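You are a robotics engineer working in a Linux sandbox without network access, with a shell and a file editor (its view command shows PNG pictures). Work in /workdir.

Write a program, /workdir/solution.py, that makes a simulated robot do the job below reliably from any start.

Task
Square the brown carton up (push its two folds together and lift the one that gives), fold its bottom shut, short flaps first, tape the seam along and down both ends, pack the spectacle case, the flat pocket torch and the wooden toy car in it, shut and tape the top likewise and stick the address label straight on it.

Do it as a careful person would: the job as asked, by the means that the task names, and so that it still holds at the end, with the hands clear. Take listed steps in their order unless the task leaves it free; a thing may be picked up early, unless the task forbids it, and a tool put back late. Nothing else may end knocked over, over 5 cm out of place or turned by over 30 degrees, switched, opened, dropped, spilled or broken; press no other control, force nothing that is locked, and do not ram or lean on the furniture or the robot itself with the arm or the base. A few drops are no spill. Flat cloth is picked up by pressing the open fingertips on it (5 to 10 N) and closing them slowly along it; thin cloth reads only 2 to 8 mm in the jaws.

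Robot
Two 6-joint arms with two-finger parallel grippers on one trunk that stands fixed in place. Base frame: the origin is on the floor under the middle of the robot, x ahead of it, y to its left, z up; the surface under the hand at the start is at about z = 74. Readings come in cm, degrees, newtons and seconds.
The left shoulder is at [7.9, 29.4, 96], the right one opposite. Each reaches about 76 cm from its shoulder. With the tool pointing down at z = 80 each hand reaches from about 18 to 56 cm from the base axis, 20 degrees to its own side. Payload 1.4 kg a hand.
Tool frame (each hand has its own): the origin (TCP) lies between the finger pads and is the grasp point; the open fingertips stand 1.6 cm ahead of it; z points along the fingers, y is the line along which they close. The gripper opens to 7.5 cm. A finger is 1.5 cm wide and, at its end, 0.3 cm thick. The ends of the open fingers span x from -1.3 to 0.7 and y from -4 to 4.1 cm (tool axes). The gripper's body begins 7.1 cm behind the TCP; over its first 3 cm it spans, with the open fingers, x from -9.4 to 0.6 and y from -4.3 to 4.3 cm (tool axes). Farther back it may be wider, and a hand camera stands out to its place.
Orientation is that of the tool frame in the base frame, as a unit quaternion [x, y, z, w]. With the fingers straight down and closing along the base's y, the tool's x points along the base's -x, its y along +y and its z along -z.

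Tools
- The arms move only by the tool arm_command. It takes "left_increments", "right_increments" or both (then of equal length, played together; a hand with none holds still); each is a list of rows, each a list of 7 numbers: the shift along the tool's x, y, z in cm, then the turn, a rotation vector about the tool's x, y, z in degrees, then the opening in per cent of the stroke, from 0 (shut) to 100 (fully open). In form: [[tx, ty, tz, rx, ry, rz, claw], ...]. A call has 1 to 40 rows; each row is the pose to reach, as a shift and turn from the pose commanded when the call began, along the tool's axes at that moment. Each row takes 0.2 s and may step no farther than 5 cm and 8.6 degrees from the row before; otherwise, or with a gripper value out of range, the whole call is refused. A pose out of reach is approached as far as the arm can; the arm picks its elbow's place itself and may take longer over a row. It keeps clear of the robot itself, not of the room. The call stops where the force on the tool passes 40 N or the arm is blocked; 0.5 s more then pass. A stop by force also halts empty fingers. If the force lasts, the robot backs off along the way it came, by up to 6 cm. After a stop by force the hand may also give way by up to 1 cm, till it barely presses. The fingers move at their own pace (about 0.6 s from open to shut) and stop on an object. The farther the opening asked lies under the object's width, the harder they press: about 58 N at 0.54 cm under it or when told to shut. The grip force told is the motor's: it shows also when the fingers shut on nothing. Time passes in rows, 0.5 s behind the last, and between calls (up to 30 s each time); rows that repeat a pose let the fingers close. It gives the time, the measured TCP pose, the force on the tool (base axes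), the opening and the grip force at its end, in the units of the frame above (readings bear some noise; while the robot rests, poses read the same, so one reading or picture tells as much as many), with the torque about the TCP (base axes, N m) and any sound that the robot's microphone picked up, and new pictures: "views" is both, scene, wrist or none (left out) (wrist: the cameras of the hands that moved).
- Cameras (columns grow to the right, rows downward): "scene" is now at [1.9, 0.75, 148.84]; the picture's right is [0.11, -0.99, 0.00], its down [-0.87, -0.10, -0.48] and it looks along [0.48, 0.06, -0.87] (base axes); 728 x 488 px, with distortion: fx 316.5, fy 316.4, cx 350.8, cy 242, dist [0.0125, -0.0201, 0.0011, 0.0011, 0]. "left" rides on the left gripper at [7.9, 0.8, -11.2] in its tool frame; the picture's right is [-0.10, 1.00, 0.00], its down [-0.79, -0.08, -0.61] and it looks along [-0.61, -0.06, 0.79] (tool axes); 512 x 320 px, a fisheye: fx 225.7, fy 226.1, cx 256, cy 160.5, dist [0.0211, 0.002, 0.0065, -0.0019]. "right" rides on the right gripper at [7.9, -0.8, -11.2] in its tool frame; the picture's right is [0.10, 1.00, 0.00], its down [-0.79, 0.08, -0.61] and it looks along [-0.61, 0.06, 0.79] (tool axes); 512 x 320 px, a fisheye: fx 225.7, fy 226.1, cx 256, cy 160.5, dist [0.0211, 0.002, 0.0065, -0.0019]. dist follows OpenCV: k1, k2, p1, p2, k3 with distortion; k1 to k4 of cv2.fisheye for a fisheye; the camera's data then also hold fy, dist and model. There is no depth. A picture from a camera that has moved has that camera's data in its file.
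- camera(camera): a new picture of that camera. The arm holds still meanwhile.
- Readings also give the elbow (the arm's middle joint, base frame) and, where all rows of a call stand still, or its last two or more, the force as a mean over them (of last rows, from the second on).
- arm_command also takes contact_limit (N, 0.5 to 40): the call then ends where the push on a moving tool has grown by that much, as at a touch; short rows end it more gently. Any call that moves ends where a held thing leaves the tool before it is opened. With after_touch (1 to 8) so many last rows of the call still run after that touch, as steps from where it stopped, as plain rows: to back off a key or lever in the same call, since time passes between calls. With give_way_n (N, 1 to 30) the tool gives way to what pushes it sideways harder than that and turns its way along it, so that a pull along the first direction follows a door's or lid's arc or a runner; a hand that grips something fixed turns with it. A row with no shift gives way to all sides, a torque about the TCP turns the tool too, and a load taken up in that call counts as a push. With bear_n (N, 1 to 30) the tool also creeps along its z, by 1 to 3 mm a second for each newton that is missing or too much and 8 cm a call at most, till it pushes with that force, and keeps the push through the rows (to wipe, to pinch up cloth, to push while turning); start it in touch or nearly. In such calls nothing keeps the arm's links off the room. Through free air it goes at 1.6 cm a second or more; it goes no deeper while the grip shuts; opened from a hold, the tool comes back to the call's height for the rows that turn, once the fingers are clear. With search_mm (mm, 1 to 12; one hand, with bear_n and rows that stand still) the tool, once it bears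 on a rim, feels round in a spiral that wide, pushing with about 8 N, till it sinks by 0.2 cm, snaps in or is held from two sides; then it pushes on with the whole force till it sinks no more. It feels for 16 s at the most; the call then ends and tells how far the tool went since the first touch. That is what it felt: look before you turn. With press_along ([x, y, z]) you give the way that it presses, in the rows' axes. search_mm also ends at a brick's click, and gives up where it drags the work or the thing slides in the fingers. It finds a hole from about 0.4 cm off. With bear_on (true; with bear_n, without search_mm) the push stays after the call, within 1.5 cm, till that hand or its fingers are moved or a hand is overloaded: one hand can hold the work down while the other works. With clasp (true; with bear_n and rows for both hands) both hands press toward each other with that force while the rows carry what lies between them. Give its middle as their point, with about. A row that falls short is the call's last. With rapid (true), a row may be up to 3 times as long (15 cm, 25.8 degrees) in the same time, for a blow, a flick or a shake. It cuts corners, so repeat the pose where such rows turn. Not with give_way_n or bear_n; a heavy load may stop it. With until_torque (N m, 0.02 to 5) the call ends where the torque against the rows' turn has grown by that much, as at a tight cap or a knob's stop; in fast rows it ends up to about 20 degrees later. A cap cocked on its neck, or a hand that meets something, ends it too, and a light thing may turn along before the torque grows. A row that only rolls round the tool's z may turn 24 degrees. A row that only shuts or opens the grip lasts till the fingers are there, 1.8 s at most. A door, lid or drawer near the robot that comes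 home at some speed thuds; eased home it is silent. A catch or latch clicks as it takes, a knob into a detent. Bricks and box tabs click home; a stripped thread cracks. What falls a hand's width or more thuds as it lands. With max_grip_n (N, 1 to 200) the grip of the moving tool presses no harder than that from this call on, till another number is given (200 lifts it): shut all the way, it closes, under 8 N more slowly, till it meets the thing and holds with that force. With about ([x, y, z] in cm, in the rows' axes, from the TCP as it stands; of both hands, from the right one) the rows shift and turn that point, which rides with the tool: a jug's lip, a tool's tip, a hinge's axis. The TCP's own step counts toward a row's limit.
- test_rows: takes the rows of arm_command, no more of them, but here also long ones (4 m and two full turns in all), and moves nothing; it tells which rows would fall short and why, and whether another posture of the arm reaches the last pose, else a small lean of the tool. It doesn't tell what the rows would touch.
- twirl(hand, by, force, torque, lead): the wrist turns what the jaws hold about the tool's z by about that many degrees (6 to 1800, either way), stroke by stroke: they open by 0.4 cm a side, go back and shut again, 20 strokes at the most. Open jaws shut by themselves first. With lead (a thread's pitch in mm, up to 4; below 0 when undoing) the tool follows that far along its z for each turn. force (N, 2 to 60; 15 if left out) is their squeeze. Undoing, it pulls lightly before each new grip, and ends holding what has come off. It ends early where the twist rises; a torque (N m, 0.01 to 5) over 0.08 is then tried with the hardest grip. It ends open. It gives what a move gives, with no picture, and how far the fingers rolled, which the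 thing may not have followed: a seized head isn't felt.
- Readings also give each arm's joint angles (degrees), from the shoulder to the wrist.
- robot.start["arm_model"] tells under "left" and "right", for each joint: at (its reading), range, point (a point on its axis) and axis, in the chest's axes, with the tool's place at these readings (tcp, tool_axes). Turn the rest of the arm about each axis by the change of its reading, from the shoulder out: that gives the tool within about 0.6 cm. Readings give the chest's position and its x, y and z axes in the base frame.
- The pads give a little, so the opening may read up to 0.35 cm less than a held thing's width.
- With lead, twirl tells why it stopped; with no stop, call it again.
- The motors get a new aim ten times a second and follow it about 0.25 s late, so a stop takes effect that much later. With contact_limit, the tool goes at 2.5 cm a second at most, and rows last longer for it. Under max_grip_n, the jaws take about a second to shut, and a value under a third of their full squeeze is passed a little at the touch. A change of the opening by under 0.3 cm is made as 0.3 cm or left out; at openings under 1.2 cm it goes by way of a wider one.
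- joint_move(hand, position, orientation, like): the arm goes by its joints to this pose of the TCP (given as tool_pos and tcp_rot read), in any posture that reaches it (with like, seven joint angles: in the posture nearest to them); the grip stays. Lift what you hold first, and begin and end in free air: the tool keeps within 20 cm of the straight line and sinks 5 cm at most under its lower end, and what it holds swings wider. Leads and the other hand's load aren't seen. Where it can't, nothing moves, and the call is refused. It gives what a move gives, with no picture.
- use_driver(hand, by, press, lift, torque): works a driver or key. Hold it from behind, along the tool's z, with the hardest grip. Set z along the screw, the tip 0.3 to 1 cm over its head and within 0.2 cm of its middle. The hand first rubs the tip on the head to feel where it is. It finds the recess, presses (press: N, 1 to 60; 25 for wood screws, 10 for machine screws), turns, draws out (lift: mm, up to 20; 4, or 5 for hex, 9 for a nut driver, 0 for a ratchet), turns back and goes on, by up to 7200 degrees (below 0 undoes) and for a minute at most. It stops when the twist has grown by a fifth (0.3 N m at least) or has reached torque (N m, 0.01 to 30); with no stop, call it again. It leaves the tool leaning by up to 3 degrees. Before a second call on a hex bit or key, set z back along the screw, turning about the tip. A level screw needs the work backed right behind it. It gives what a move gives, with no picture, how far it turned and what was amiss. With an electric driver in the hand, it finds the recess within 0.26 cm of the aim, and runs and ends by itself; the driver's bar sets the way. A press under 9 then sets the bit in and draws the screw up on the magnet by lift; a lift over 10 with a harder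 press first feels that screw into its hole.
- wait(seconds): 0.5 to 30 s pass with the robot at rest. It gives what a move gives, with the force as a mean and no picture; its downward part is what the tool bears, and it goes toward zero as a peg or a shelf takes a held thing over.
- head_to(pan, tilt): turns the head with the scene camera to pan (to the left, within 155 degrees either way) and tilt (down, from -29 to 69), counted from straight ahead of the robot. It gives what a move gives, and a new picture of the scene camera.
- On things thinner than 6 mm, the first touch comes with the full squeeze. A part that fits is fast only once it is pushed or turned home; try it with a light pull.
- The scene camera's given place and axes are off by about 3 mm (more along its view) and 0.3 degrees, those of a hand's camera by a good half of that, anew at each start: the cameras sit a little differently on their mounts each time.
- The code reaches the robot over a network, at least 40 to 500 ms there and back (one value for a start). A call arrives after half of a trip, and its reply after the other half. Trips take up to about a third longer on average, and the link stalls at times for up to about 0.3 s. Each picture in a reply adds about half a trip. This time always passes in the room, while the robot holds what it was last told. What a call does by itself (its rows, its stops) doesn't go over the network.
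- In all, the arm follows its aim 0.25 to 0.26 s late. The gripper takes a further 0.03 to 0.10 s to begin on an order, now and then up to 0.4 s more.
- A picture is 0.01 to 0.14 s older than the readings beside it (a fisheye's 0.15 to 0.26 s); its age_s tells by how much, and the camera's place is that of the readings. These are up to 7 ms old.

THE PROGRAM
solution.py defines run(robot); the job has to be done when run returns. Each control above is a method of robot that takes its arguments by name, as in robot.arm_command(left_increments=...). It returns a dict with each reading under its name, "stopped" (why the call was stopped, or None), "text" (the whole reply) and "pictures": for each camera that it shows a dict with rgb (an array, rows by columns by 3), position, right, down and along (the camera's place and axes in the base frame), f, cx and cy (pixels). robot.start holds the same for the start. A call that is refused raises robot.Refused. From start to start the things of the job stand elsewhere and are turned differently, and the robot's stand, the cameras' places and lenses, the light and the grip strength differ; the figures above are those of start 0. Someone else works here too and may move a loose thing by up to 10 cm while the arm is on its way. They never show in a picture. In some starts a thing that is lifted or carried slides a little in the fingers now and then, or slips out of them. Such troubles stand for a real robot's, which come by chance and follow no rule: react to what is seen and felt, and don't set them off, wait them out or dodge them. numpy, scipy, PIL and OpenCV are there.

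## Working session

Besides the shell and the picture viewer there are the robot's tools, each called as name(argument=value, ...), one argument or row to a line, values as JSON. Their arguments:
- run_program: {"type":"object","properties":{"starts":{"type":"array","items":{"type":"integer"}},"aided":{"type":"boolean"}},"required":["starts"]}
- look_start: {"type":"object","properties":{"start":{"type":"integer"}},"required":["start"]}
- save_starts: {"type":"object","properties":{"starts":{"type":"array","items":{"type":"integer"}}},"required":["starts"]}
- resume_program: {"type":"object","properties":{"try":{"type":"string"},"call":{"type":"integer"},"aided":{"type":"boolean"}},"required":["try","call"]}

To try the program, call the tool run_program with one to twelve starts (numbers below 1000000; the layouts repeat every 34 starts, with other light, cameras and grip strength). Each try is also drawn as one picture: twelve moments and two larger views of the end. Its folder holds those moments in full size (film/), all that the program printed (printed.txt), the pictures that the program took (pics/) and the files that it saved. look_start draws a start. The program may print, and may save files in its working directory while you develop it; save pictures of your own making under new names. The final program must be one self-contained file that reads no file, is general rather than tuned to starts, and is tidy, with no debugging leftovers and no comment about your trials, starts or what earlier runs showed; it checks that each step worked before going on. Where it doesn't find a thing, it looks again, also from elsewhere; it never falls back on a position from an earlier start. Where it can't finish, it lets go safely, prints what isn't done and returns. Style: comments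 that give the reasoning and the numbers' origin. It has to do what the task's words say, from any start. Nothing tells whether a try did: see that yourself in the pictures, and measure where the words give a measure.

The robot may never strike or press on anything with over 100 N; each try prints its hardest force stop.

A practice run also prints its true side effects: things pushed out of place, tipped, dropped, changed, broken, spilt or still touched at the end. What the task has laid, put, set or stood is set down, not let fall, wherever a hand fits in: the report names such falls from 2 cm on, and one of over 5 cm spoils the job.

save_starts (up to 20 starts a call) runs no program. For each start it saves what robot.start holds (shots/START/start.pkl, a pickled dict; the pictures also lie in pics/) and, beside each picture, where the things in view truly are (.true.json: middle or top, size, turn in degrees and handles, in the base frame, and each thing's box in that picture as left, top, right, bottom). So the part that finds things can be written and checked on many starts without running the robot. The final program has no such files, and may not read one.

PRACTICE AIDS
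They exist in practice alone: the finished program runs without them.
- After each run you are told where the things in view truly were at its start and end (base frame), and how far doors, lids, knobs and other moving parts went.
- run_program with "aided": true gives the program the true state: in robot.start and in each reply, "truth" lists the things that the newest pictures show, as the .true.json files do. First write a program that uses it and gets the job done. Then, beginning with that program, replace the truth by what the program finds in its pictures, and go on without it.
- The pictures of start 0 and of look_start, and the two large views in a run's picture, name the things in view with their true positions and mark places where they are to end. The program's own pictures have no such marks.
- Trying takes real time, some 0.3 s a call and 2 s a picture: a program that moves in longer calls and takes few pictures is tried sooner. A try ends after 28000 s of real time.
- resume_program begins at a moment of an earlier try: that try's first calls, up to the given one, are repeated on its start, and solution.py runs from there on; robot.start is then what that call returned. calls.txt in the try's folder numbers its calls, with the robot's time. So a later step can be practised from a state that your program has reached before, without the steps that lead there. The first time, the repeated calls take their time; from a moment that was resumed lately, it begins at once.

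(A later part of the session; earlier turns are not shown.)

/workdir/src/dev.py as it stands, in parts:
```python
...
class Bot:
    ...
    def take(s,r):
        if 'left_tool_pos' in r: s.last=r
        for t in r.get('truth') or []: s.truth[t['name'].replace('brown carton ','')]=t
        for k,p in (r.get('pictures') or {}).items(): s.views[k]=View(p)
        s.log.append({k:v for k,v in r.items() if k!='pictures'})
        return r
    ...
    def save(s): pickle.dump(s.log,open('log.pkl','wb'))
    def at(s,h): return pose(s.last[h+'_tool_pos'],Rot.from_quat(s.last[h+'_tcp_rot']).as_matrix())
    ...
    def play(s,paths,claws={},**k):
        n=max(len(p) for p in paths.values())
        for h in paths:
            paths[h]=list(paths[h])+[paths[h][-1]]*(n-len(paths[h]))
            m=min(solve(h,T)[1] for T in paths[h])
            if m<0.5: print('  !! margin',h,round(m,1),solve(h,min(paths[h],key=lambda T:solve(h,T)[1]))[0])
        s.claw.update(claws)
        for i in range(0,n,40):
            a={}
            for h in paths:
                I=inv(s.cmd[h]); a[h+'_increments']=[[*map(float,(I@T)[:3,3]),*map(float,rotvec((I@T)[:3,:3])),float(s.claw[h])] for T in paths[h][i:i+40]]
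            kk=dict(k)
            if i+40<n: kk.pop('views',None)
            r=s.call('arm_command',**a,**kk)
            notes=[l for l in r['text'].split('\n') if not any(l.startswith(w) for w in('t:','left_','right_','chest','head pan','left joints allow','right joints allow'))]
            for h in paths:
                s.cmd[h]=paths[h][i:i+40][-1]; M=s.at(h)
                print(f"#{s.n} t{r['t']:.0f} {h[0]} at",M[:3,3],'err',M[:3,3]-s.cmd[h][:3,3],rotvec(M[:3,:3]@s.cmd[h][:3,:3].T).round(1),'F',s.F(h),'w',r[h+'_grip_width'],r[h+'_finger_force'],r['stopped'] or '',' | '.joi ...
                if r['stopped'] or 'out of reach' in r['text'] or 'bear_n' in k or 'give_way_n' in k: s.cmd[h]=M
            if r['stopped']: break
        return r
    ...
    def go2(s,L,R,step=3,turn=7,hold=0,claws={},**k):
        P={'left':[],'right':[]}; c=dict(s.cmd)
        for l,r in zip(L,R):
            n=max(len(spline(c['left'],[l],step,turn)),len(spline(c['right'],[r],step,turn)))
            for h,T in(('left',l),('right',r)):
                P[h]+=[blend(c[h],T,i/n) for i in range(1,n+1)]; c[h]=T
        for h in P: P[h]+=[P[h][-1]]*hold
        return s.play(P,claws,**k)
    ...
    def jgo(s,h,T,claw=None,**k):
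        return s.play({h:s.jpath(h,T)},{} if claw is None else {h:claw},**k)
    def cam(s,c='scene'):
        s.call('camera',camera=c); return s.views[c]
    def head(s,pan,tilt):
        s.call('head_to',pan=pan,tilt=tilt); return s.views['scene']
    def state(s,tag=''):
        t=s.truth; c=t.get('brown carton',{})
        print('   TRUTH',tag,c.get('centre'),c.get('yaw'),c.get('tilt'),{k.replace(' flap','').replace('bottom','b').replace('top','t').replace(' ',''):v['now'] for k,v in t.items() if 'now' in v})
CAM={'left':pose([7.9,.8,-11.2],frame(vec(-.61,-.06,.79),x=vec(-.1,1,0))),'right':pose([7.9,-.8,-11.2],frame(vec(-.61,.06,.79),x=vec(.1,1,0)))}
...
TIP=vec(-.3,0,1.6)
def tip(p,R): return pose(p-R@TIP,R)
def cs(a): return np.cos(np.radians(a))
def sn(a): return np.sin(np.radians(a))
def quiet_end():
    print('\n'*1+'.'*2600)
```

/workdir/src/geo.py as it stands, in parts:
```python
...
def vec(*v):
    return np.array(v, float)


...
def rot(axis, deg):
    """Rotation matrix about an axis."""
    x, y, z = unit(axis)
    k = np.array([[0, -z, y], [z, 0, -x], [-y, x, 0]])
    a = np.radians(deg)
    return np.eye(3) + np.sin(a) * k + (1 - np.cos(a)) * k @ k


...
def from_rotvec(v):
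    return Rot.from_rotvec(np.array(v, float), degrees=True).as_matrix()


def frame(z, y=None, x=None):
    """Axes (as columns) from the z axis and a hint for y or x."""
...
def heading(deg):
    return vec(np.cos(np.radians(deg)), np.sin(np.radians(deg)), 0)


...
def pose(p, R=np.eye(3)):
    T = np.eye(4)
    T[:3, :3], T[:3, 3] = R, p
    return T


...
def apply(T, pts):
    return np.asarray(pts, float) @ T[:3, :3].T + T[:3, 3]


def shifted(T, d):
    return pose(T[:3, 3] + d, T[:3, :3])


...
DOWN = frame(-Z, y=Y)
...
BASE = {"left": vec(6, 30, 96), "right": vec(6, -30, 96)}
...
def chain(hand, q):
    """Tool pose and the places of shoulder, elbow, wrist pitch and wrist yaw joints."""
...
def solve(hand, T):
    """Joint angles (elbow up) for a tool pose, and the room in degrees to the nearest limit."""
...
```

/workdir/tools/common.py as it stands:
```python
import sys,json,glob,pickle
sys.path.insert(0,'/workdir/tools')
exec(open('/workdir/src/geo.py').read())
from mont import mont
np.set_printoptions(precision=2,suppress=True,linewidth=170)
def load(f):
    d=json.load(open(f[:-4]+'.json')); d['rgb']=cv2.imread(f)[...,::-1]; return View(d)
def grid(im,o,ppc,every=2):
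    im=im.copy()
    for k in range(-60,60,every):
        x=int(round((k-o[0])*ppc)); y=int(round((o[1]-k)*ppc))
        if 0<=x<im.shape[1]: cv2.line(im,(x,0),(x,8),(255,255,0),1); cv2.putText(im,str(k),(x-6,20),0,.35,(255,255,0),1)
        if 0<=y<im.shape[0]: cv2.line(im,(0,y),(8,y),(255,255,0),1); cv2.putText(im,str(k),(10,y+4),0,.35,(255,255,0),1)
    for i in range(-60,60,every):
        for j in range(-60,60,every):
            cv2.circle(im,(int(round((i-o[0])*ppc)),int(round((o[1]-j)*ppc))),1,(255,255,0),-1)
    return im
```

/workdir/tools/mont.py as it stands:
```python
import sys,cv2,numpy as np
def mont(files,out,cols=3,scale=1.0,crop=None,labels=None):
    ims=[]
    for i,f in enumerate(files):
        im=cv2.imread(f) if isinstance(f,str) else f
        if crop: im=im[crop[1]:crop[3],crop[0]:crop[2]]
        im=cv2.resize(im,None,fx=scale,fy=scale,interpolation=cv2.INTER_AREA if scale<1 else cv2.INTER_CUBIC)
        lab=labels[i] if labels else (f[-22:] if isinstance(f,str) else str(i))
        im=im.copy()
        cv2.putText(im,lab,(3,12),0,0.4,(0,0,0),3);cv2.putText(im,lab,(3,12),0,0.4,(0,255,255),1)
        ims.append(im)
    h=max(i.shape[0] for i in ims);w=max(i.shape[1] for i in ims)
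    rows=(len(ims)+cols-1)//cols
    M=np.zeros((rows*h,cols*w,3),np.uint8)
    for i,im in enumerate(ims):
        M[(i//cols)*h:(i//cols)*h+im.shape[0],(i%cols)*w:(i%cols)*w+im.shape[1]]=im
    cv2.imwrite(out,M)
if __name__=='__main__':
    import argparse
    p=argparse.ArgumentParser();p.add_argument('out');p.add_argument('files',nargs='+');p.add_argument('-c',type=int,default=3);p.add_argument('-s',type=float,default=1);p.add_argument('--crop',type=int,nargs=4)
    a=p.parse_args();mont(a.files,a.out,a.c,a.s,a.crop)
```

View /workdir/view/m.png

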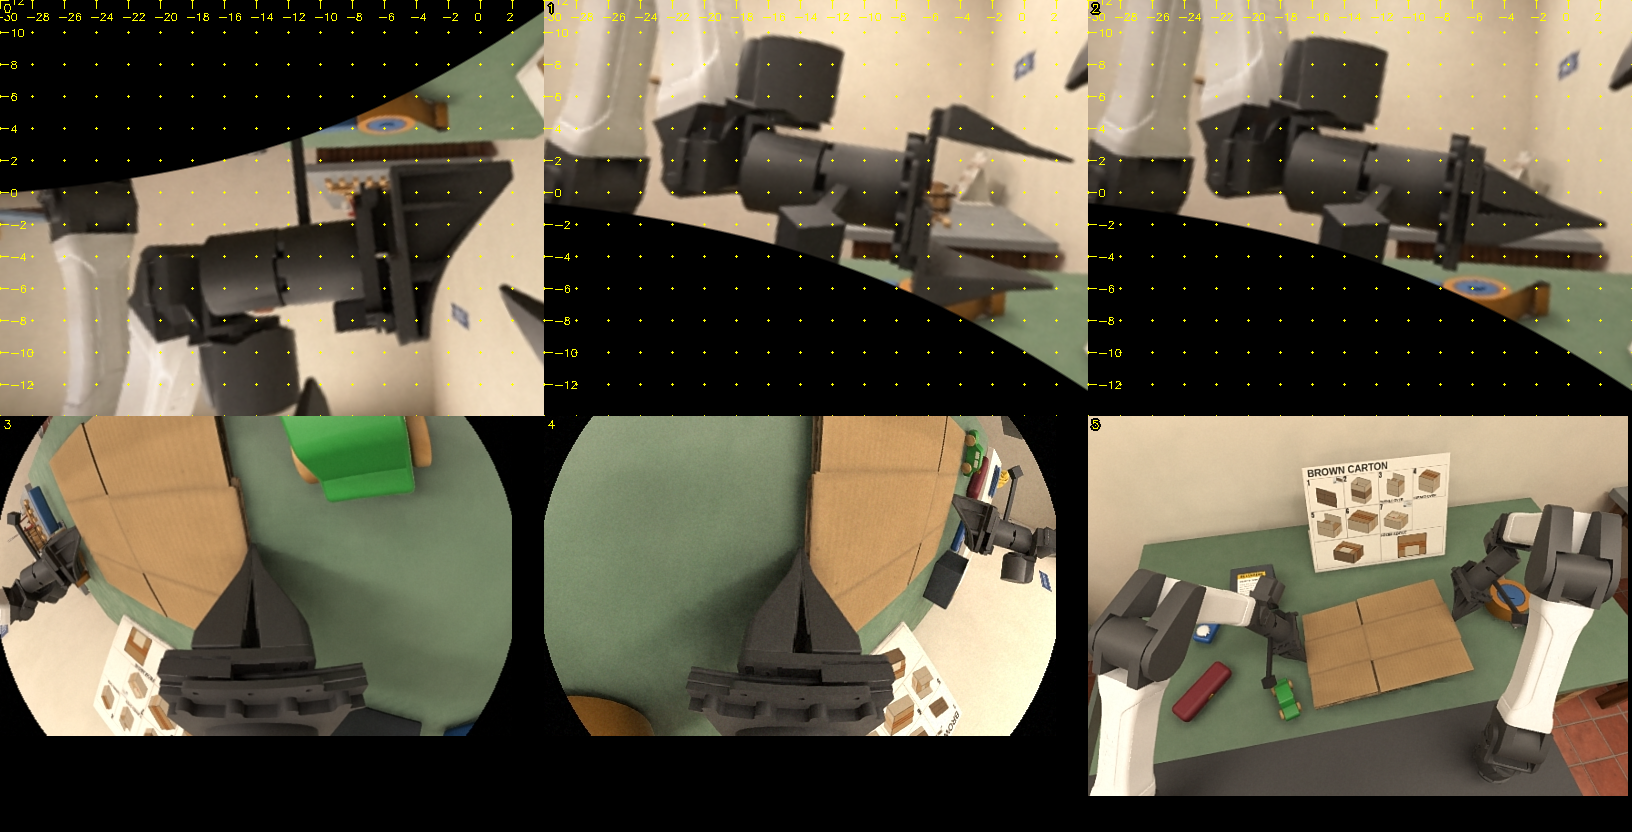

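```bash
cd /workdir; python3 - <<'E'
import re
s=open('src/dev.py').read()
s=s.replace("""        print('   TRUTH',tag,c.get('centre'),c.get('yaw'),c.get('tilt'),{k.replace(' flap','').replace('bottom','b').replace('top','t').replace(' ',''):v['now'] for k,v in t.items() if 'now' in v})""",
"""        g=lambda k:t[k]['now'] if k in t else None
        print('   TRUTH',tag,c.get('centre'),c.get('yaw'),c.get('tilt'),'walls',[g(k+' wall') for k in('left','back','right')],'bot',[g(k+' bottom flap') for k in('left','right','front','back')],'top',[g(k+' top flap') for k in('left','right','front','back')])""")
s=s.replace("""        for t in r.get('truth') or []:""","""        if r.get('truth') and (r.get('pictures') or {}).get('scene') is not None: s.truth={k:v for k,v in s.truth.items() if 'now' not in v}
        for t in r.get('truth') or []:""")
s=s.replace("' | '.join(notes)[:260]","' | '.join(notes)[:120]").replace("r['stopped'] or '',","(r['stopped'] or '')[:90],")
open('src/dev.py','w').write(s)
E
cat > src/e5.py <<'E'
def run(robot):
    b=Bot(robot)
    b.head(-10,55)
    b.jgo('left',pose([40,20,95],DOWN),claw=0)
    b.jgo('right',pose([40,-40,95],DOWN),claw=0)
    for tl in (0,12,20):
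        b.cam(); b.state()
        c=vec(*b.truth['brown carton']['centre']); r=heading(b.truth['brown carton']['yaw']); a=np.cross(Z,r); c[2]=74
        lf=c-11.15*r; rf=c+27.1*r; hg=c+11*r
        RL=frame(-Z*cs(tl)+r*sn(tl),x=-a); RR=frame(-Z*cs(tl)-r*sn(tl),x=-a)
        b.go2([tip(lf-1.5*r+5*Z,RL)],[tip(rf+2*r+5*Z,RR)])
        b.go2([tip(lf-1.5*r-.1*Z,RL)],[tip(rf+2*r-.8*Z,RR)],step=1,hold=2)
        zl=apply(b.at('left'),TIP)[2]; zr=apply(b.at('right'),TIP)[2]
        print(zl,zr)
        for d in (0,1,2,3,4):
            k=2.2*d
            b.go2([tip(lf+d*r+(zl-73.9)*Z,rot(a,-k)@RL)],[tip(rf-d*r+(zr-73.9)*Z,rot(a,k)@RR)],step=.5,views='both' if d==3 else 'scene'); b.state((tl,d))
            if b.last['stopped'] or b.truth['left wall']['now']>5: break
        if b.truth['left wall']['now']>5: break
        b.go2([tip(lf-1.5*r+.5*Z,RL)],[tip(rf+2*r+.5*Z,RR)],step=1)
        b.go2([tip(lf-1.5*r+5*Z,RL)],[tip(rf+2*r+5*Z,RR)])
    b.save()
E
cat src/geo.py src/dev.py src/e5.py > solution.py; ./py -c "
from common import *
r=heading(-90);a=np.cross(Z,r);print(rot(a,-10)@-Z, r)"
```

```text
[ 0.   -0.17 -0.98] [ 0. -1.  0.]
```

run_program(
  starts=[0],
  aided=true,
)

```text
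start 0: the program ran to its end; ended at 43 s after 33 calls; force stops 0; side effects: none; picture: runs/009_start0/film.png
truly, at the start (base frame, cm): brown carton middle [37.0, -12.0, 74.2], turned -90.0 degrees; spectacle case middle [32.8, 26.2, 75.7], turned -44.0 degrees; brown carton inside top [32.5, -12.0, 82.3], turned -90.0 degrees; flat pocket torch middle [51.1, 25.9, 75.5], turned 157.0 degrees; wooden toy car middle [27.4, 6.9, 75.9], turned -165.0 degrees; address label middle [56.5, 13.0, 81.5], turned -90.0 degrees; brown carton left bottom flap middle [28.3, -9.0, 74.8], turned to 0.0 degrees (shut 90.0, open 0.0); brown carton front bottom flap middle [27.9, -12.0, 74.2], turned to 0.0 degrees (shut 90.0, open 0.0); brown carton left wall middle [37.0, -9.0, 74.8], turned to 2.0 degrees (shut 90.0, open 0.0); brown carton back bottom flap middle [27.9, -28.0, 75.1], turned to 0.0 degrees (shut 90.0, open 0.0); label feeder middle [59.1, 13.0, 77.7], turned -90.0 degrees; brown carton left top flap middle [45.7, -9.0, 74.8], turned to 0.0 degrees (shut 90.0, open 0.0); brown carton back wall middle [37.0, -28.0, 75.1], turned to 178.0 degrees (shut 90.0, open 0.0); brown carton front top flap middle [46.1, -12.0, 74.2], turned to 0.0 degrees (shut 90.0, open 0.0); brown carton back top flap middle [46.1, -28.0, 75.1], turned to 0.0 degrees (shut 90.0, open 0.0)
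truly, at the end (base frame, cm): brown carton middle [36.7, -11.8, 74.2], turned -89.0 degrees; spectacle case middle [32.8, 26.2, 75.7], turned -44.0 degrees; brown carton inside top [32.3, -11.9, 82.3], turned -89.0 degrees; flat pocket torch middle [51.1, 25.9, 75.5], turned 157.0 degrees; wooden toy car middle [27.4, 6.9, 75.9], turned -165.0 degrees; address label middle [56.5, 13.0, 81.5], turned -90.0 degrees; brown carton right wall middle [37.0, -30.8, 74.5], turned to 2.0 degrees (shut 90.0, open 0.0); brown carton left wall middle [36.7, -8.8, 74.8], turned to 2.0 degrees (shut 90.0, open 0.0); brown carton back wall middle [36.9, -27.8, 75.1], turned to 178.0 degrees (shut 90.0, open 0.0); brown carton left bottom flap middle [27.9, -8.9, 74.8], turned to 0.0 degrees (shut 90.0, open 0.0); brown carton right bottom flap middle [28.2, -30.9, 74.5], turned to -0.0 degrees (shut 90.0, open 0.0); brown carton left top flap middle [45.4, -8.7, 74.8], turned to 0.0 degrees (shut 90.0, open 0.0); brown carton back top flap middle [46.1, -27.7, 75.1], turned to 0.0 degrees (shut 90.0, open 0.0); brown carton back bottom flap middle [27.8, -27.9, 75.1], turned to 0.0 degrees (shut 90.0, open 0.0); brown carton front bottom flap middle [27.6, -11.9, 74.2], turned to -0.0 degrees (shut 90.0, open 0.0); blue tape gun middle [40.4, -56.6, 76.9], turned 10.0 degrees
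truly, parts that move: brown carton left bottom flap turns from 90 (shut) to 0 (open) degrees: 0 at the start, 0 to 0 on the way, 0 at the end; brown carton front bottom flap turns from 90 (shut) to 0 (open) degrees: 0 at the start, 0 to 0 on the way, -0 at the end; brown carton left wall turns from 90 (shut) to 0 (open) degrees: 2 at the start, 2 to 2 on the way, 2 at the end; brown carton back bottom flap turns from 90 (shut) to 0 (open) degrees: 0 at the start, 0 to 0 on the way, 0 at the end; brown carton left top flap turns from 90 (shut) to 0 (open) degrees: 0 at the start, 0 to 0 on the way, 0 at the end; brown carton back wall turns from 90 (shut) to 0 (open) degrees: 178 at the start, 178 to 178 on the way, 178 at the end; brown carton front top flap turns from 90 (shut) to 0 (open) degrees: 0 at the start, 0 to 0 on the way, -0 at the end; brown carton back top flap turns from 90 (shut) to 0 (open) degrees: 0 at the start, 0 to 0 on the way, 0 at the end
0 45.1  
#25 t32 r at [ 37.02 -41.52  80.55] err [ 0.1  -0.07  0.05] [-0.7 -0.2 -0.5] F [-1.2  1.1 -0.1] w 0.0 41.8  
#26 t34 l at [36.    1.23 76.03] err [-0.17 -0.16  0.63] [-0.4  0.5  0.1] F [-1.3  3.3  9.2] w 0.0 44.3  
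#26 t34 r at [ 36.85 -41.45  75.05] err [-0.07 -0.    0.35] [-0.1 -0.  -0.2] F [-1.1 -1.2  8.3] w 0.0 42.4  
74.52747822833787 73.54589203802423
#27 t36 l at [36.08  0.25 76.18] err [-0.12  0.36  0.05] [ 0.7 -0.  -0.4] F [-1.6  1.6  0.8] w 0.0 44.5  
#27 t36 r at [ 36.95 -40.92  75.2 ] err [ 0.07 -1.47  0.05] [-3.7 -0.3  1.2] F [ 1.1 -8.7  9.7] w 0.0 42.4  
   TRUTH (20, 0) [36.7, -11.8, 74.2] -89.0 0 walls [2.0, 178.0, 2.0] bot [0.0, -0.0, -0.0, 0.0] top [0.0, None, -0.0, 0.0]
#28 t37 l at [36.15 -0.57 76.16] err [-0.06  0.48  0.05] [ 1.2  0.1 -0.2] F [-0.8  3.2  3.1] w 0.0 44.7  
#28 t37 r at [ 36.92 -40.8   75.12] err [ 0.05 -2.29 -0.01] [-5.9 -0.2  1.4] F [ -0.8 -10.6  12.1] w 0.0 42.4  
   TRUTH (20, 1) [36.7, -11.8, 74.2] -89.0 0 walls [2.0, 178.0, 2.0] bot [0.0, -0.0, 0.0, 0.0] top [0.0, None, -0.0, 0.0]
#29 t38 l at [36.07 -0.69 76.12] err [-0.16  1.31  0.04] [ 3.2  0.2 -0.2] F [-0.1  9.4 10.2] w 0.0 44.7  
#29 t38 r at [ 36.84 -40.42  75.05] err [-0.01 -2.86 -0.05] [-7.5 -0.2  1.6] F [  1.  -14.6  14.9] w 0.0 42.2  
   TRUTH (20, 2) [36.7, -11.8, 74.2] -89.0 0 walls [2.0, 178.0, 2.0] bot [0.0, -0.0, 0.0, 0.0] top [0.0, None, -0.0, 0.0]
#30 t39 l at [35.99 -0.76 76.05] err [-0.26  2.18 -0.01] [ 5.3  0.3 -0.2] F [ 0.9 13.6 16.8] w 0.0 44.4  
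#30 t39 r at [ 36.87 -39.67  74.96] err [ 0.04 -3.05 -0.12] [-8.1 -0.1  1.9] F [ -0.1 -15.3  16.1] w 0.0 42.3  
   TRUTH (20, 3) [36.7, -11.8, 74.2] -89.0 0 walls [2.0, 178.0, 2.0] bot [0.0, -0.0, 0.0, 0.0] top [0.0, None, 0.0, 0.0]
#31 t40 l at [35.95 -0.88 75.97] err [-0.31  3.01 -0.06] [ 7.5  0.7 -0.2] F [ 2.6 18.8 26.2] w 0.0 44.4  
#31 t40 r at [ 36.87 -39.53  74.88] err [ 0.05 -3.86 -0.17] [-10.2  -0.    2.5] F [ -1.  -19.5  22.2] w 0.0 42.4  
   TRUTH (20, 4) [36.7, -11.8, 74.2] -89.0 0 walls [2.0, 178.0, 2.0] bot [0.0, -0.0, -0.0, 0.0] top [0.0, None, -0.0, 0.0]
#32 t42 l at [36.3   0.72 76.14] err [ 0.13 -0.67  0.14] [-1.4 -0.2  0.3] F [-0.1 -0.5  2. ] w 0.0 44.5  
#32 t42 r at [ 36.99 -41.34  75.98] err [ 0.07  0.11 -0.02] [ 0.2 -0.1 -0.2] F [-0.2  1.1 -0.9] w 0.0 42.4  
#33 t43 l at [35.97  1.4  80.29] err [-0.2   0.01 -0.21] [-0.2  0.6  0. ] F [-1.3 -0.3 -1.3] w 0.0 44.3  
#33 t43 r at [ 36.86 -41.3   80.36] err [-0.06  0.15 -0.14] [ 0.3  0.1 -0.3] F [-0.3  0.2 -0.7] w 0.0 42.2
```

```bash
cd /workdir; cat > last <<'E'
#!/bin/bash
ls -d /workdir/runs/*/ | sort -V | tail -${1:-1} | head -1 | sed 's:/$::'
E
chmod +x last; cut -c1-150 $(./last)/printed.txt | sed 's/ w 0.0.*//; s/bot .*//' | tail -n +8
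```

```text
74.24884521963126 73.71003419938441
#7 t11 l at [36.76 -0.83 76.05] err [0.06 0.02 0.1 ] [-0.3 -0.  -0.3] F [-1.5  2.3 -0.8]
#7 t11 r at [ 36.8  -40.26  75.51] err [ 0.1  -1.16  0.1 ] [-3.1  0.1  0.7] F [ 1.3 -3.9  3. ]
   TRUTH (0, 0) [37.0, -12.0, 74.2] -90.0 0 walls [2.0, 178.0, None] 
#8 t12 l at [36.59 -1.13 76.09] err [-0.11  0.66  0.14] [ 1.6  0.3 -0.4] F [2.8 0.4 2.8]
#8 t12 r at [ 36.88 -39.54  75.51] err [ 0.18 -1.38  0.1 ] [-3.9 -0.2  0.9] F [ 1.9 -4.6  4.1]
   TRUTH (0, 1) [36.9, -11.9, 74.2] -90.0 0 walls [2.0, 178.0, None] 
#9 t13 l at [36.35 -0.97 76.07] err [-0.35  1.76  0.13] [ 4.2  0.3 -0.5] F [4.1 2.9 4.3]
#9 t13 r at [ 36.95 -39.22  75.48] err [ 0.25 -2.    0.07] [-5.7 -0.2  1.3] F [ 0.  -5.8  3.6]
   TRUTH (0, 2) [36.8, -11.6, 74.2] -89.0 0 walls [2.0, 178.0, None] 
#10 t14 l at [36.24 -1.03 76.  ] err [-0.46  2.64  0.06] [ 6.4  0.6 -0.4] F [-1.6  8.8  3.7]
#10 t14 r at [ 36.97 -39.06  75.48] err [ 0.27 -2.78  0.08] [-7.7 -0.1  1.5] F [  0.  -10.8   4.9]
   TRUTH (0, 3) [36.8, -11.6, 74.2] -89.0 0 walls [2.0, 178.0, None] 
#11 t16 l at [36.15 -0.99 76.01] err [-0.55  3.62  0.08] [ 8.8  0.8 -1. ] F [1.4 9.4 5.9]
#11 t16 r at [ 37.01 -38.87  75.46] err [ 0.31 -3.53  0.07] [-9.9 -0.2  2.3] F [ -0.7 -13.2   4.4]
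   TRUTH (0, 4) [36.7, -11.5, 74.2] -89.0 0 walls [2.0, 178.0, None] 
#12 t17 l at [36.62  0.31 75.95] err [-0.08 -0.34 -0.15] [-1.   0.5  0.3] F [ 1.9 -3.2  0.5]
#12 t17 r at [ 36.86 -40.91  76.15] err [0.16 0.19 0.05] [ 0.5 -0.1 -0.3] F [-1.6  0.1  1.3]
#13 t18 l at [36.62  0.71 80.41] err [-0.08  0.06 -0.19] [-0.1  0.3  0.2] F [ 0.5  0.2 -0.9]
#13 t18 r at [ 36.74 -40.84  80.41] err [ 0.04  0.26 -0.19] [ 0.5  0.1 -0.3] F [ 0.8 -0.1 -1.1]
   TRUTH  [36.7, -11.5, 74.2] -89.0 0 walls [2.0, 178.0, None] 
#15 t20 l at [36.23  1.55 80.51] err [ 0.06  0.07 -0.06] [0.2 0.  0.2] F [-1.8  1.9  1.3]
#15 t20 r at [ 36.99 -40.97  80.64] err [ 0.08 -0.04  0.07] [-0.5 -0.2 -0.3] F [-1.7  0.9  0.1]
#16 t22 l at [36.18  1.44 75.97] err [ 0.01 -0.04  0.5 ] [0.1 0.1 0.1] F [0.3 0.8 7.1]
#16 t22 r at [ 36.89 -40.9   75.21] err [-0.02  0.03  0.44] [-0.4  0.1 -0.2] F [-0.5 -0.1  9.8]
74.40395524811153 73.64187730623155
#17 t23 l at [36.13  0.26 76.05] err [-0.07  0.28 -0.02] [ 0.8 -0.  -0.4] F [-1.6  2.3  1.3]
#17 t23 r at [ 36.94 -40.44  75.35] err [ 0.06 -1.51  0.04] [-4.1 -0.   1.2] F [ 2.2 -7.4  7.7]
   TRUTH (12, 0) [36.7, -11.5, 74.2] -89.0 0 walls [2.0, 178.0, None] 
#18 t24 l at [36.19 -0.75 76.13] err [-0.03  0.21  0.07] [ 0.5  0.  -0.1] F [2.1 0.3 2. ]
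#18 t24 r at [ 36.99 -39.87  75.35] err [ 0.13 -1.88  0.06] [-5.4 -0.3  1.3] F [ 2.2 -8.4 10.7]
   TRUTH (12, 1) [36.7, -11.8, 74.2] -89.0 0 walls [2.0, 178.0, None] 
#19 t25 l at [36.08 -0.91 76.07] err [-0.15  0.99  0.03] [ 2.4  0.2 -0.3] F [2.  4.8 7.3]
#19 t25 r at [ 37.01 -39.64  75.28] err [ 0.16 -2.59  0.  ] [-6.9  0.2  1.5] F [-2.4 -9.9  8.3]
   TRUTH (12, 2) [36.7, -11.9, 74.2] -89.0 0 walls [2.0, 178.0, None] 
#20 t26 l at [36.01 -1.01 76.  ] err [-0.24  1.84 -0.02] [ 4.6  0.3 -0.3] F [ 0.1  9.4 12.2]
#20 t26 r at [ 37.04 -39.47  75.26] err [ 0.21 -3.36  0.  ] [-9.3  0.   1.9] F [  2.6 -14.8  12.6]
   TRUTH (12, 3) [36.7, -11.9, 74.2] -89.0 0 walls [2.0, 178.0, 2.0] 
#21 t28 l at [35.97 -1.1  75.99] err [-0.3   2.69 -0.01] [ 6.7  0.4 -0.4] F [ 1.1 13.1 15.4]
#21 t28 r at [ 36.97 -39.38  75.21] err [ 0.16 -4.21 -0.03] [-11.7   0.1   2.9] F [ -0.9 -16.2  15.8]
   TRUTH (12, 4) [36.7, -11.9, 74.2] -89.0 0 walls [2.0, 178.0, 2.0] 
#22 t30 l at [36.38  0.97 76.13] err [ 0.21 -0.51  0.06] [-1.2 -0.2  0.3] F [ 2.  -2.4 -1.5]
#22 t30 r at [ 36.96 -40.88  76.01] err [ 0.05  0.05 -0.06] [ 0.2 -0.1 -0.2] F [ 0.4  0.4 -0.7]
#23 t31 l at [36.02  1.35 80.37] err [-0.15 -0.13 -0.2 ] [-0.2  0.2  0.2] F [ 0.6 -0.4 -0.7]
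#23 t31 r at [ 36.96 -40.91  80.43] err [ 0.05  0.02 -0.14] [ 0.3  0.3 -0.2] F [ 0.  -0.1 -1.1]
   TRUTH  [36.7, -11.8, 74.2] -89.0 0 walls [2.0, 178.0, 2.0] 
#25 t32 l at [36.06  1.4  80.35] err [-0.11  0.01 -0.15] [0.4 0.4 0.2] F [ 2.2 -1.3  0.4]
#25 t32 r at [ 37.02 -41.52  80.55] err [ 0.1  -0.07  0.05] [-0.7 -0.2 -0.5] F [-1.2  1.1 -0.1]
#26 t34 l at [36.    1.23 76.03] err [-0.17 -0.16  0.63] [-0.4  0.5  0.1] F [-1.3  3.3  9.2]
#26 t34 r at [ 36.85 -41.45  75.05] err [-0.07 -0.    0.35] [-0.1 -0.  -0.2] F [-1.1 -1.2  8.3]
74.52747822833787 73.54589203802423
#27 t36 l at [36.08  0.25 76.18] err [-0.12  0.36  0.05] [ 0.7 -0.  -0.4] F [-1.6  1.6  0.8]
#27 t36 r at [ 36.95 -40.92  75.2 ] err [ 0.07 -1.47  0.05] [-3.7 -0.3  1.2] F [ 1.1 -8.7  9.7]
   TRUTH (20, 0) [36.7, -11.8, 74.2] -89.0 0 walls [2.0, 178.0, 2.0] 
#28 t37 l at [36.15 -0.57 76.16] err [-0.06  0.48  0.05] [ 1.2  0.1 -0.2] F [-0.8  3.2  3.1]
#28 t37 r at [ 36.92 -40.8   75.12] err [ 0.05 -2.29 -0.01] [-5.9 -0.2  1.4] F [ -0.8 -10.6  12.1]
   TRUTH (20, 1) [36.7, -11.8, 74.2] -89.0 0 walls [2.0, 178.0, 2.0] 
#29 t38 l at [36.07 -0.69 76.12] err [-0.16  1.31  0.04] [ 3.2  0.2 -0.2] F [-0.1  9.4 10.2]
#29 t38 r at [ 36.84 -40.42  75.05] err [-0.01 -2.86 -0.05] [-7.5 -0.2  1.6] F [  1.  -14.6  14.9]
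   TRUTH (20, 2) [36.7, -11.8, 74.2] -89.0 0 walls [2.0, 178.0, 2.0] 
#30 t39 l at [35.99 -0.76 76.05] err [-0.26  2.18 -0.01] [ 5.3  0.3 -0.2] F [ 0.9 13.6 16.8]
#30 t39 r at [ 36.87 -39.67  74.96] err [ 0.04 -3.05 -0.12] [-8.1 -0.1  1.9] F [ -0.1 -15.3  16.1]
   TRUTH (20, 3) [36.7, -11.8, 74.2] -89.0 0 walls [2.0, 178.0, 2.0] 
#31 t40 l at [35.95 -0.88 75.97] err [-0.31  3.01 -0.06] [ 7.5  0.7 -0.2] F [ 2.6 18.8 26.2]
#31 t40 r at [ 36.87 -39.53  74.88] err [ 0.05 -3.86 -0.17] [-10.2  -0.    2.5] F [ -1.  -19.5  22.2]
   TRUTH (20, 4) [36.7, -11.8, 74.2] -89.0 0 walls [2.0, 178.0, 2.0] 
#32 t42 l at [36.3   0.72 76.14] err [ 0.13 -0.67  0.14] [-1.4 -0.2  0.3] F [-0.1 -0.5  2. ]
#32 t42 r at [ 36.99 -41.34  75.98] err [ 0.07  0.11 -0.02] [ 0.2 -0.1 -0.2] F [-0.2  1.1 -0.9]
#33 t43 l at [35.97  1.4  80.29] err [-0.2   0.01 -0.21] [-0.2  0.6  0. ] F [-1.3 -0.3 -1.3]
#33 t43 r at [ 36.86 -41.3   80.36] err [-0.06  0.15 -0.14] [ 0.3  0.1 -0.3] F [-0.3  0.2 -0.7]
```

```bash
cd /workdir; cat >> src/geo.py <<'E'


def jacobian(hand, q):
    """Rows: TCP shift (cm) and turn (rad) for a radian of each joint."""
    T, pts = chain(hand, q)
    R = rot(Z, q[0])
    side = R @ Y
    axes = [Z, side, side, side, R @ rot(Y, q[1] + q[2] + q[3]) @ Z, T[:3, 2]]
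    points = [BASE[hand], *pts, pts[3]]
    return np.array([[*np.cross(a, T[:3, 3] - p), *a] for a, p in zip(axes, points)]).T
E
sed -i "s/s.cmd\[h\]=paths\[h\]\[i:i+40\]\[-1\]; M=s.at(h)/s.cmd[h]=paths[h][i:i+40][-1]; M=s.at(h); s.log[-1][h+'_cmd']=s.cmd[h]/" src/dev.py
cat > /tmp/t.py <<'E'
from common import *
import re
D=[]
for R in ['runs/008_start0','runs/009_start0','runs/005_start33']:
    log={round(l['t'],1):l for l in pickle.load(open(R+'/log.pkl','rb')) if 'left_tool_pos' in l}
    for l in open(R+'/printed.txt'):
        m=re.match(r'#\d+ t\d+ (\w) at \[(.*?)\] err \[(.*?)\] \[(.*?)\] F',l)
        if not m or 'stopped' in l: continue
        h='left' if m[1]=='l' else 'right'; p,e,rv=[vec(*map(float,m[i].split())) for i in(2,3,4)]
        r=[x for x in log.values() if np.allclose(x[h+'_tool_pos'],p,atol=.006)]
        if not r: continue
        r=r[0]; M=pose(p,Rot.from_quat(r[h+'_tcp_rot']).as_matrix()); C=pose(p-e,from_rotvec(rv).T@M[:3,:3])
        q=solve(h,M)[0]; dq=q-solve(h,C)[0]; J=jacobian(h,q)
        tau=J[:3].T@vec(*r[h+'_ft_force'])/100+J[3:].T@vec(*r[h+'_wrist_torque'])
        D.append([*np.radians(dq),*tau])
D=np.array(D)
for j in range(6):
    k=D[:,j]@D[:,6+j]/(D[:,j]@D[:,j]); print(j,'k',round(k,1),'res',np.std(D[:,6+j]-k*D[:,j]).round(2),'max tau',abs(D[:,6+j]).max().round(2))
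E
./py /tmp/t.py
```

```text
0 k 312.5 res 0.67 max tau 11.94
1 k 277.0 res 1.35 max tau 9.1
2 k 180.6 res 1.29 max tau 5.43
3 k 16.0 res 0.46 max tau 2.39
4 k 13.9 res 0.2 max tau 5.56
5 k 10.3 res 0.08 max tau 1.36
```

```bash
cd /workdir; cat >> src/geo.py <<'E'


# Stiffness of the joints (N m / rad), fitted to the lag and the force read while pressing.
STIFFNESS = vec(300, 280, 200, 15, 14, 10.3)


def loaded(hand, T, force, at):
    """The command under which the soft arm stands at T while it exerts a force at a point."""
    q = solve(hand, T)[0]
    J = jacobian(hand, q)
    torque = (J[:3].T @ force + J[3:].T @ np.cross(at - T[:3, 3], force)) / 100
    return chain(hand, q + np.degrees(torque / STIFFNESS))[0]
E
cat > src/e5.py <<'E'
def run(robot):
    b=Bot(robot)
    b.head(-10,55)
    b.jgo('left',pose([40,20,95],DOWN),claw=0)
    b.jgo('right',pose([40,-40,95],DOWN),claw=0)
    for tl in (12,6,18,25):
        b.cam(); b.state()
        c=vec(*b.truth['brown carton']['centre']); r=heading(b.truth['brown carton']['yaw']); a=np.cross(Z,r); c[2]=74
        lf=c-11.15*r; rf=c+27.1*r; hg=c+11*r
        RL=frame(-Z*cs(tl)+r*sn(tl),x=-a); RR=frame(-Z*cs(tl)-r*sn(tl),x=-a)
        b.go2([tip(lf-1.5*r+5*Z,RL)],[tip(rf+2*r+5*Z,RR)])
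        b.go2([tip(lf-1.5*r-.1*Z,RL)],[tip(rf+2*r-.8*Z,RR)],step=1,hold=2)
        zl=apply(b.at('left'),TIP)[2]+.3; zr=apply(b.at('right'),TIP)[2]+.4
        b.go2([tip(lf-1.5*r+(zl-74)*Z,RL)],[tip(rf+2*r+(zr-74)*Z,RR)],step=1)
        for F in (0,8,16,24,32):
            pl=lf+(zl-74)*Z; pr=rf+(zr-74)*Z
            b.go2([loaded('left',tip(pl,RL),F*r,pl)],[loaded('right',tip(pr,RR),-F*r,pr)],step=.5,views='both' if F==24 else 'scene'); b.state((tl,F))
            print('   tips',apply(b.at('left'),TIP)-pl,apply(b.at('right'),TIP)-pr,b.F('left'),b.F('right'))
            if b.last['stopped'] or b.truth['left wall']['now']>5: break
        if b.truth['left wall']['now']>5: break
        b.go2([tip(lf-1.5*r+.9*Z,RL)],[tip(rf+2*r+.5*Z,RR)],step=1)
        b.go2([tip(lf-1.5*r+5*Z,RL)],[tip(rf+2*r+5*Z,RR)])
    b.save(); quiet_end()
E
cat src/geo.py src/dev.py src/e5.py > solution.py; sed -i "s/print('\\\\n'\*1+'.'\*2600)/print(' '*2600)/" src/dev.py; cat src/geo.py src/dev.py src/e5.py > solution.py; grep -A1 "def quiet" solution.py
```

```text
def quiet_end():
    print(' '*2600)
```

run_program(
  starts=[0],
  aided=true,
)

```text
start 0: the program ran to its end; ended at 74 s after 47 calls; force stops 0; side effects: none; picture: runs/010_start0/film.png
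truly, at the start (base frame, cm): brown carton middle [37.0, -12.0, 74.2], turned -90.0 degrees; spectacle case middle [32.8, 26.2, 75.7], turned -44.0 degrees; brown carton inside top [32.5, -12.0, 82.3], turned -90.0 degrees; flat pocket torch middle [51.1, 25.9, 75.5], turned 157.0 degrees; wooden toy car middle [27.4, 6.9, 75.9], turned -165.0 degrees; address label middle [56.5, 13.0, 81.5], turned -90.0 degrees; brown carton left bottom flap middle [28.3, -9.0, 74.8], turned to 0.0 degrees (shut 90.0, open 0.0); brown carton front bottom flap middle [27.9, -12.0, 74.2], turned to 0.0 degrees (shut 90.0, open 0.0); brown carton left wall middle [37.0, -9.0, 74.8], turned to 2.0 degrees (shut 90.0, open 0.0); brown carton back bottom flap middle [27.9, -28.0, 75.1], turned to 0.0 degrees (shut 90.0, open 0.0); label feeder middle [59.1, 13.0, 77.7], turned -90.0 degrees; brown carton left top flap middle [45.7, -9.0, 74.8], turned to 0.0 degrees (shut 90.0, open 0.0); brown carton back wall middle [37.0, -28.0, 75.1], turned to 178.0 degrees (shut 90.0, open 0.0); brown carton front top flap middle [46.1, -12.0, 74.2], turned to 0.0 degrees (shut 90.0, open 0.0); brown carton back top flap middle [46.1, -28.0, 75.1], turned to 0.0 degrees (shut 90.0, open 0.0)
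truly, at the end (base frame, cm): brown carton middle [37.4, -10.3, 74.2], turned -92.0 degrees; spectacle case middle [32.8, 26.2, 75.7], turned -44.0 degrees; brown carton inside top [33.0, -10.1, 82.3], turned -92.0 degrees; flat pocket torch middle [51.1, 25.9, 75.5], turned 157.0 degrees; wooden toy car middle [27.4, 6.9, 75.9], turned -165.0 degrees; address label middle [56.5, 13.0, 81.5], turned -90.0 degrees; brown carton left wall middle [37.5, -7.2, 74.8], turned to 2.0 degrees (shut 90.0, open 0.0); brown carton right wall middle [36.8, -29.3, 74.5], turned to 2.0 degrees (shut 90.0, open 0.0); brown carton left bottom flap middle [28.8, -7.0, 74.8], turned to 0.2 degrees (shut 90.0, open 0.0); brown carton back wall middle [36.9, -26.2, 75.1], turned to 178.0 degrees (shut 90.0, open 0.0); brown carton left top flap middle [46.2, -7.5, 74.8], turned to 0.1 degrees (shut 90.0, open 0.0); brown carton right bottom flap middle [28.1, -29.0, 74.5], turned to 0.1 degrees (shut 90.0, open 0.0); brown carton front bottom flap middle [28.3, -10.0, 74.2], turned to 0.2 degrees (shut 90.0, open 0.0); brown carton back top flap middle [46.1, -26.5, 75.1], turned to 0.2 degrees (shut 90.0, open 0.0); brown carton back bottom flap middle [27.8, -26.0, 75.1], turned to 0.2 degrees (shut 90.0, open 0.0); brown carton front top flap middle [46.5, -10.5, 74.2], turned to 0.3 degrees (shut 90.0, open 0.0)
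truly, parts that move: brown carton left bottom flap turns from 90 (shut) to 0 (open) degrees: 0 at the start, 0 to 0.2 on the way, 0.2 at the end; brown carton front bottom flap turns from 90 (shut) to 0 (open) degrees: 0 at the start, 0 to 0.2 on the way, 0.2 at the end; brown carton left wall turns from 90 (shut) to 0 (open) degrees: 2 at the start, 2 to 2.4 on the way, 2 at the end; brown carton back bottom flap turns from 90 (shut) to 0 (open) degrees: 0 at the start, 0 to 0.2 on the way, 0.2 at the end; brown carton left top flap turns from 90 (shut) to 0 (open) degrees: 0 at the start, 0 to 0.1 on the way, 0.1 at the end; brown carton back wall turns from 90 (shut) to 0 (open) degrees: 178 at the start, 177.6 to 178 on the way, 178 at the end; brown carton front top flap turns from 90 (shut) to 0 (open) degrees: 0 at the start, 0 to 0.3 on the way, 0.3 at the end; brown carton back top flap turns from 90 (shut) to 0 (open) degrees: 0 at the start, 0 to 0.2 on the way, 0.2 at the end
```

```bash
cd /workdir; grep -E "TRUTH|tips|stopped" $(./last)/printed.txt | sed 's/bot .*//' | cut -c1-150 | paste - - 
```

```text
   TRUTH  [37.0, -12.0, 74.2] -90.0 0 walls [2.0, 178.0, None] 	   TRUTH (12, 0) [37.0, -11.5, 74.2] -90.0 0 walls [2.0, 178.0, None] 
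   tips [-0.03  0.05  0.17] [-0.04 -0.24 -0.06] [-1.9  2.8  1. ] [ 1.4 -1.1 -0.4]	   TRUTH (12, 8) [37.0, -11.4, 74.2] -90.0 0 walls [2.0, 178.0, None] 
   tips [-0.05 -0.13  0.23] [-0.1   0.06 -0.08] [-1.9  8.9 -0.6] [ 1.6 -8.2 -1. ]	   TRUTH (12, 16) [37.1, -11.4, 74.3] -90.0 0 walls [2.0, 178.0, None] 
   tips [ 0.11 -0.37  0.39] [-0.38  0.29 -0.02] [-0.1 15.4 -0.8] [  0.2 -14.5  -0.1]	   TRUTH (12, 24) [37.1, -11.4, 74.3] -91.0 0 walls [2.0, 178.0, 2.0] 
   tips [ 0.2  -0.67  0.54] [-0.59  0.55 -0.05] [ 3.2 19.9 -0.5] [ -0.6 -22.6  -0.5]	   TRUTH (12, 32) [37.3, -11.4, 74.4] -92.0 1 walls [2.0, 178.0, 2.0] 
   tips [ 0.5  -0.91  0.81] [-0.8   0.78 -0.12] [ 3.5 29.1  0.1] [ -1.1 -30.7  -0.7]	   TRUTH  [37.1, -11.6, 74.2] -90.0 0 walls [2.0, 178.0, 2.0] 
   TRUTH (6, 0) [37.1, -11.1, 74.2] -91.0 0 walls [2.0, 178.0, 2.0] 	   tips [-0.03  0.13  0.06] [-0.04 -0.13 -0.1 ] [-1.1  1.   1.3] [ 1.8 -1.6 -0.9]
   TRUTH (6, 8) [37.1, -11.0, 74.2] -91.0 0 walls [2.0, 178.0, 2.0] 	   tips [-0.03 -0.15  0.1 ] [-0.18  0.11 -0.07] [ 0.   8.2 -1. ] [ 1.9 -6.9  0. ]
   TRUTH (6, 16) [37.2, -11.0, 74.2] -91.0 0 walls [2.0, 178.0, 2.0] 	   tips [ 0.14 -0.4   0.21] [-0.48  0.38 -0.07] [ 0.  13.8 -1.2] [ -2.6 -13.5   0.9]
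   TRUTH (6, 24) [37.4, -11.1, 74.4] -92.0 1 walls [2.0, 178.0, 2.0] 	   tips [ 0.47 -0.74  0.48] [-0.74  0.59 -0.09] [ 2.  23.2 -1. ] [ -2.1 -22.9   0.4]
   TRUTH (6, 32) [37.3, -11.0, 74.4] -92.0 1 walls [2.4, 177.6, 2.4] 	   tips [ 0.44 -0.89  0.59] [-0.94  0.93 -0.05] [ 0.7 29.4 -0.6] [ -2.2 -29.    0.4]
   TRUTH  [37.3, -11.3, 74.2] -92.0 0 walls [2.0, 178.0, 2.0] 	   TRUTH (18, 0) [37.3, -10.7, 74.2] -92.0 0 walls [2.0, 178.0, 2.0] 
   tips [0.03 0.15 0.08] [-0.19 -0.17 -0.08] [-1.6  2.2  0.2] [ 1.2 -2.1  0.2]	   TRUTH (18, 8) [37.4, -10.7, 74.2] -91.0 0 walls [2.0, 178.0, 2.0] 
   tips [ 0.06 -0.09  0.16] [-0.12  0.07 -0.04] [1.5 7.9 2. ] [-2.3 -6.3  0.3]	   TRUTH (18, 16) [37.4, -10.6, 74.2] -92.0 0 walls [2.0, 178.0, 2.0] 
   tips [ 0.06 -0.32  0.26] [-0.29  0.32 -0.06] [ 4.3 14.7  2.1] [ -1.9 -14.7   0.7]	   TRUTH (18, 24) [37.4, -10.6, 74.2] -93.0 0 walls [2.0, 178.0, 2.0] 
   tips [ 0.27 -0.51  0.38] [-0.67  0.59 -0.08] [ 3.  20.5  0.1] [ -2.1 -20.6  -1.2]	   TRUTH (18, 32) [37.6, -10.6, 74.4] -94.0 1 walls [2.0, 178.0, 2.0] 
   tips [ 0.53 -0.82  0.67] [-1.01  0.83 -0.11] [ 0.8 32.4 -0.4] [ -1.7 -29.9  -2.3]	   TRUTH  [37.4, -10.8, 74.2] -92.0 0 walls [2.0, 178.0, 2.0] 
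   TRUTH (25, 0) [37.4, -10.3, 74.2] -91.0 0 walls [2.0, 178.0, 2.0] 	   tips [0.04 0.08 0.05] [ 0.03 -0.28 -0.22] [-1.6  1.3  0.8] [ 1.2 -4.1 -0.2]
   TRUTH (25, 8) [37.4, -10.2, 74.2] -91.0 0 walls [2.0, 178.0, 2.0] 	   tips [-0.04 -0.05  0.14] [-0.05  0.04 -0.18] [1.  8.  0.8] [ 1.9 -9.2  1.8]
   TRUTH (25, 16) [37.4, -10.1, 74.2] -92.0 0 walls [2.0, 178.0, 2.0] 	   tips [ 0.   -0.22  0.28] [-0.38  0.31 -0.17] [-0.7 15.6 -0.7] [  1.1 -17.1   1.6]
   TRUTH (25, 24) [37.4, -10.1, 74.3] -92.0 0 walls [2.0, 178.0, 2.0] 	   tips [ 0.03 -0.46  0.42] [-0.51  0.52 -0.07] [ 1.  22.7 -0.9] [ -2.4 -20.8  -0.2]
   TRUTH (25, 32) [37.5, -10.1, 74.3] -93.0 0 walls [2.0, 178.0, 2.0] 	   tips [ 0.18 -0.6   0.61] [-0.81  0.81 -0.15] [ 1.1 28.7  0. ] [ -2.7 -28.7  -0.5]
```

```bash
cd /workdir; cat >> src/dev.py <<'E'
def settle(b,targets,n=2,tol=.06):
    for _ in range(n):
        e={h:T[:3,3]-b.at(h)[:3,3] for h,T in targets.items()}
        if max(abs(v[2]) for v in e.values())<tol: break
        b.play({h:[shifted(b.cmd[h],e[h][2]*Z)] for h in e})
E
cat > src/e5.py <<'E'
def run(robot):
    b=Bot(robot)
    b.head(-10,55)
    b.jgo('left',pose([40,20,95],DOWN),claw=0)
    b.jgo('right',pose([40,-40,95],DOWN),claw=0)
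    tl=30
    for i,(hl,hr) in enumerate([(.2,.75),(.2,.95),(.35,.85),(.35,.65),(.1,.55)]):
        b.cam(); b.state()
        c=vec(*b.truth['brown carton']['centre']); r=heading(b.truth['brown carton']['yaw']); a=np.cross(Z,r); c[2]=74
        lf=c-11.15*r; rf=c+27.1*r; hg=c+11*r
        RL=frame(-Z*cs(tl)+r*sn(tl),x=-a); RR=frame(-Z*cs(tl)-r*sn(tl),x=-a)
        if i==0:
            b.go2([tip(lf-1.5*r+5*Z,RL)],[tip(rf+2*r+5*Z,RR)])
            b.go2([tip(lf-1.5*r+.1*Z,RL)],[tip(rf+2*r-.7*Z,RR)],step=1,hold=2)
            zl0=apply(b.at('left'),TIP)[2]; zr0=apply(b.at('right'),TIP)[2]; print(zl0,zr0)
        zl=zl0+hl; zr=zr0+hr
        pl=lf+(zl-74)*Z; pr=rf+(zr-74)*Z
        b.go2([tip(pl-1.2*r,RL)],[tip(pr+1.2*r,RR)],step=1)
        settle(b,{'left':tip(pl,RL),'right':tip(pr,RR)})
        dl=b.cmd['left'][2,3]-tip(pl,RL)[2,3]; dr=b.cmd['right'][2,3]-tip(pr,RR)[2,3]
        for F in (0,6,15,24,33):
            b.go2([loaded('left',tip(pl+dl*Z,RL),F*r,pl)],[loaded('right',tip(pr+dr*Z,RR),-F*r,pr)],step=.5,views='both' if F==6 else 'scene'); b.state((hl,hr,F))
            print('   tips',apply(b.at('left'),TIP)-pl,apply(b.at('right'),TIP)-pr,b.F('left'),b.F('right'))
            if b.last['stopped'] or b.truth['left wall']['now']>5: break
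        if b.truth['left wall']['now']>5: break
        b.go2([tip(pl-1.5*r+.2*Z,RL)],[tip(pr+2*r,RR)],step=1)
    b.save(); quiet_end()
E
cat src/geo.py src/dev.py src/e5.py > solution.py
```

```text
(no output)
```

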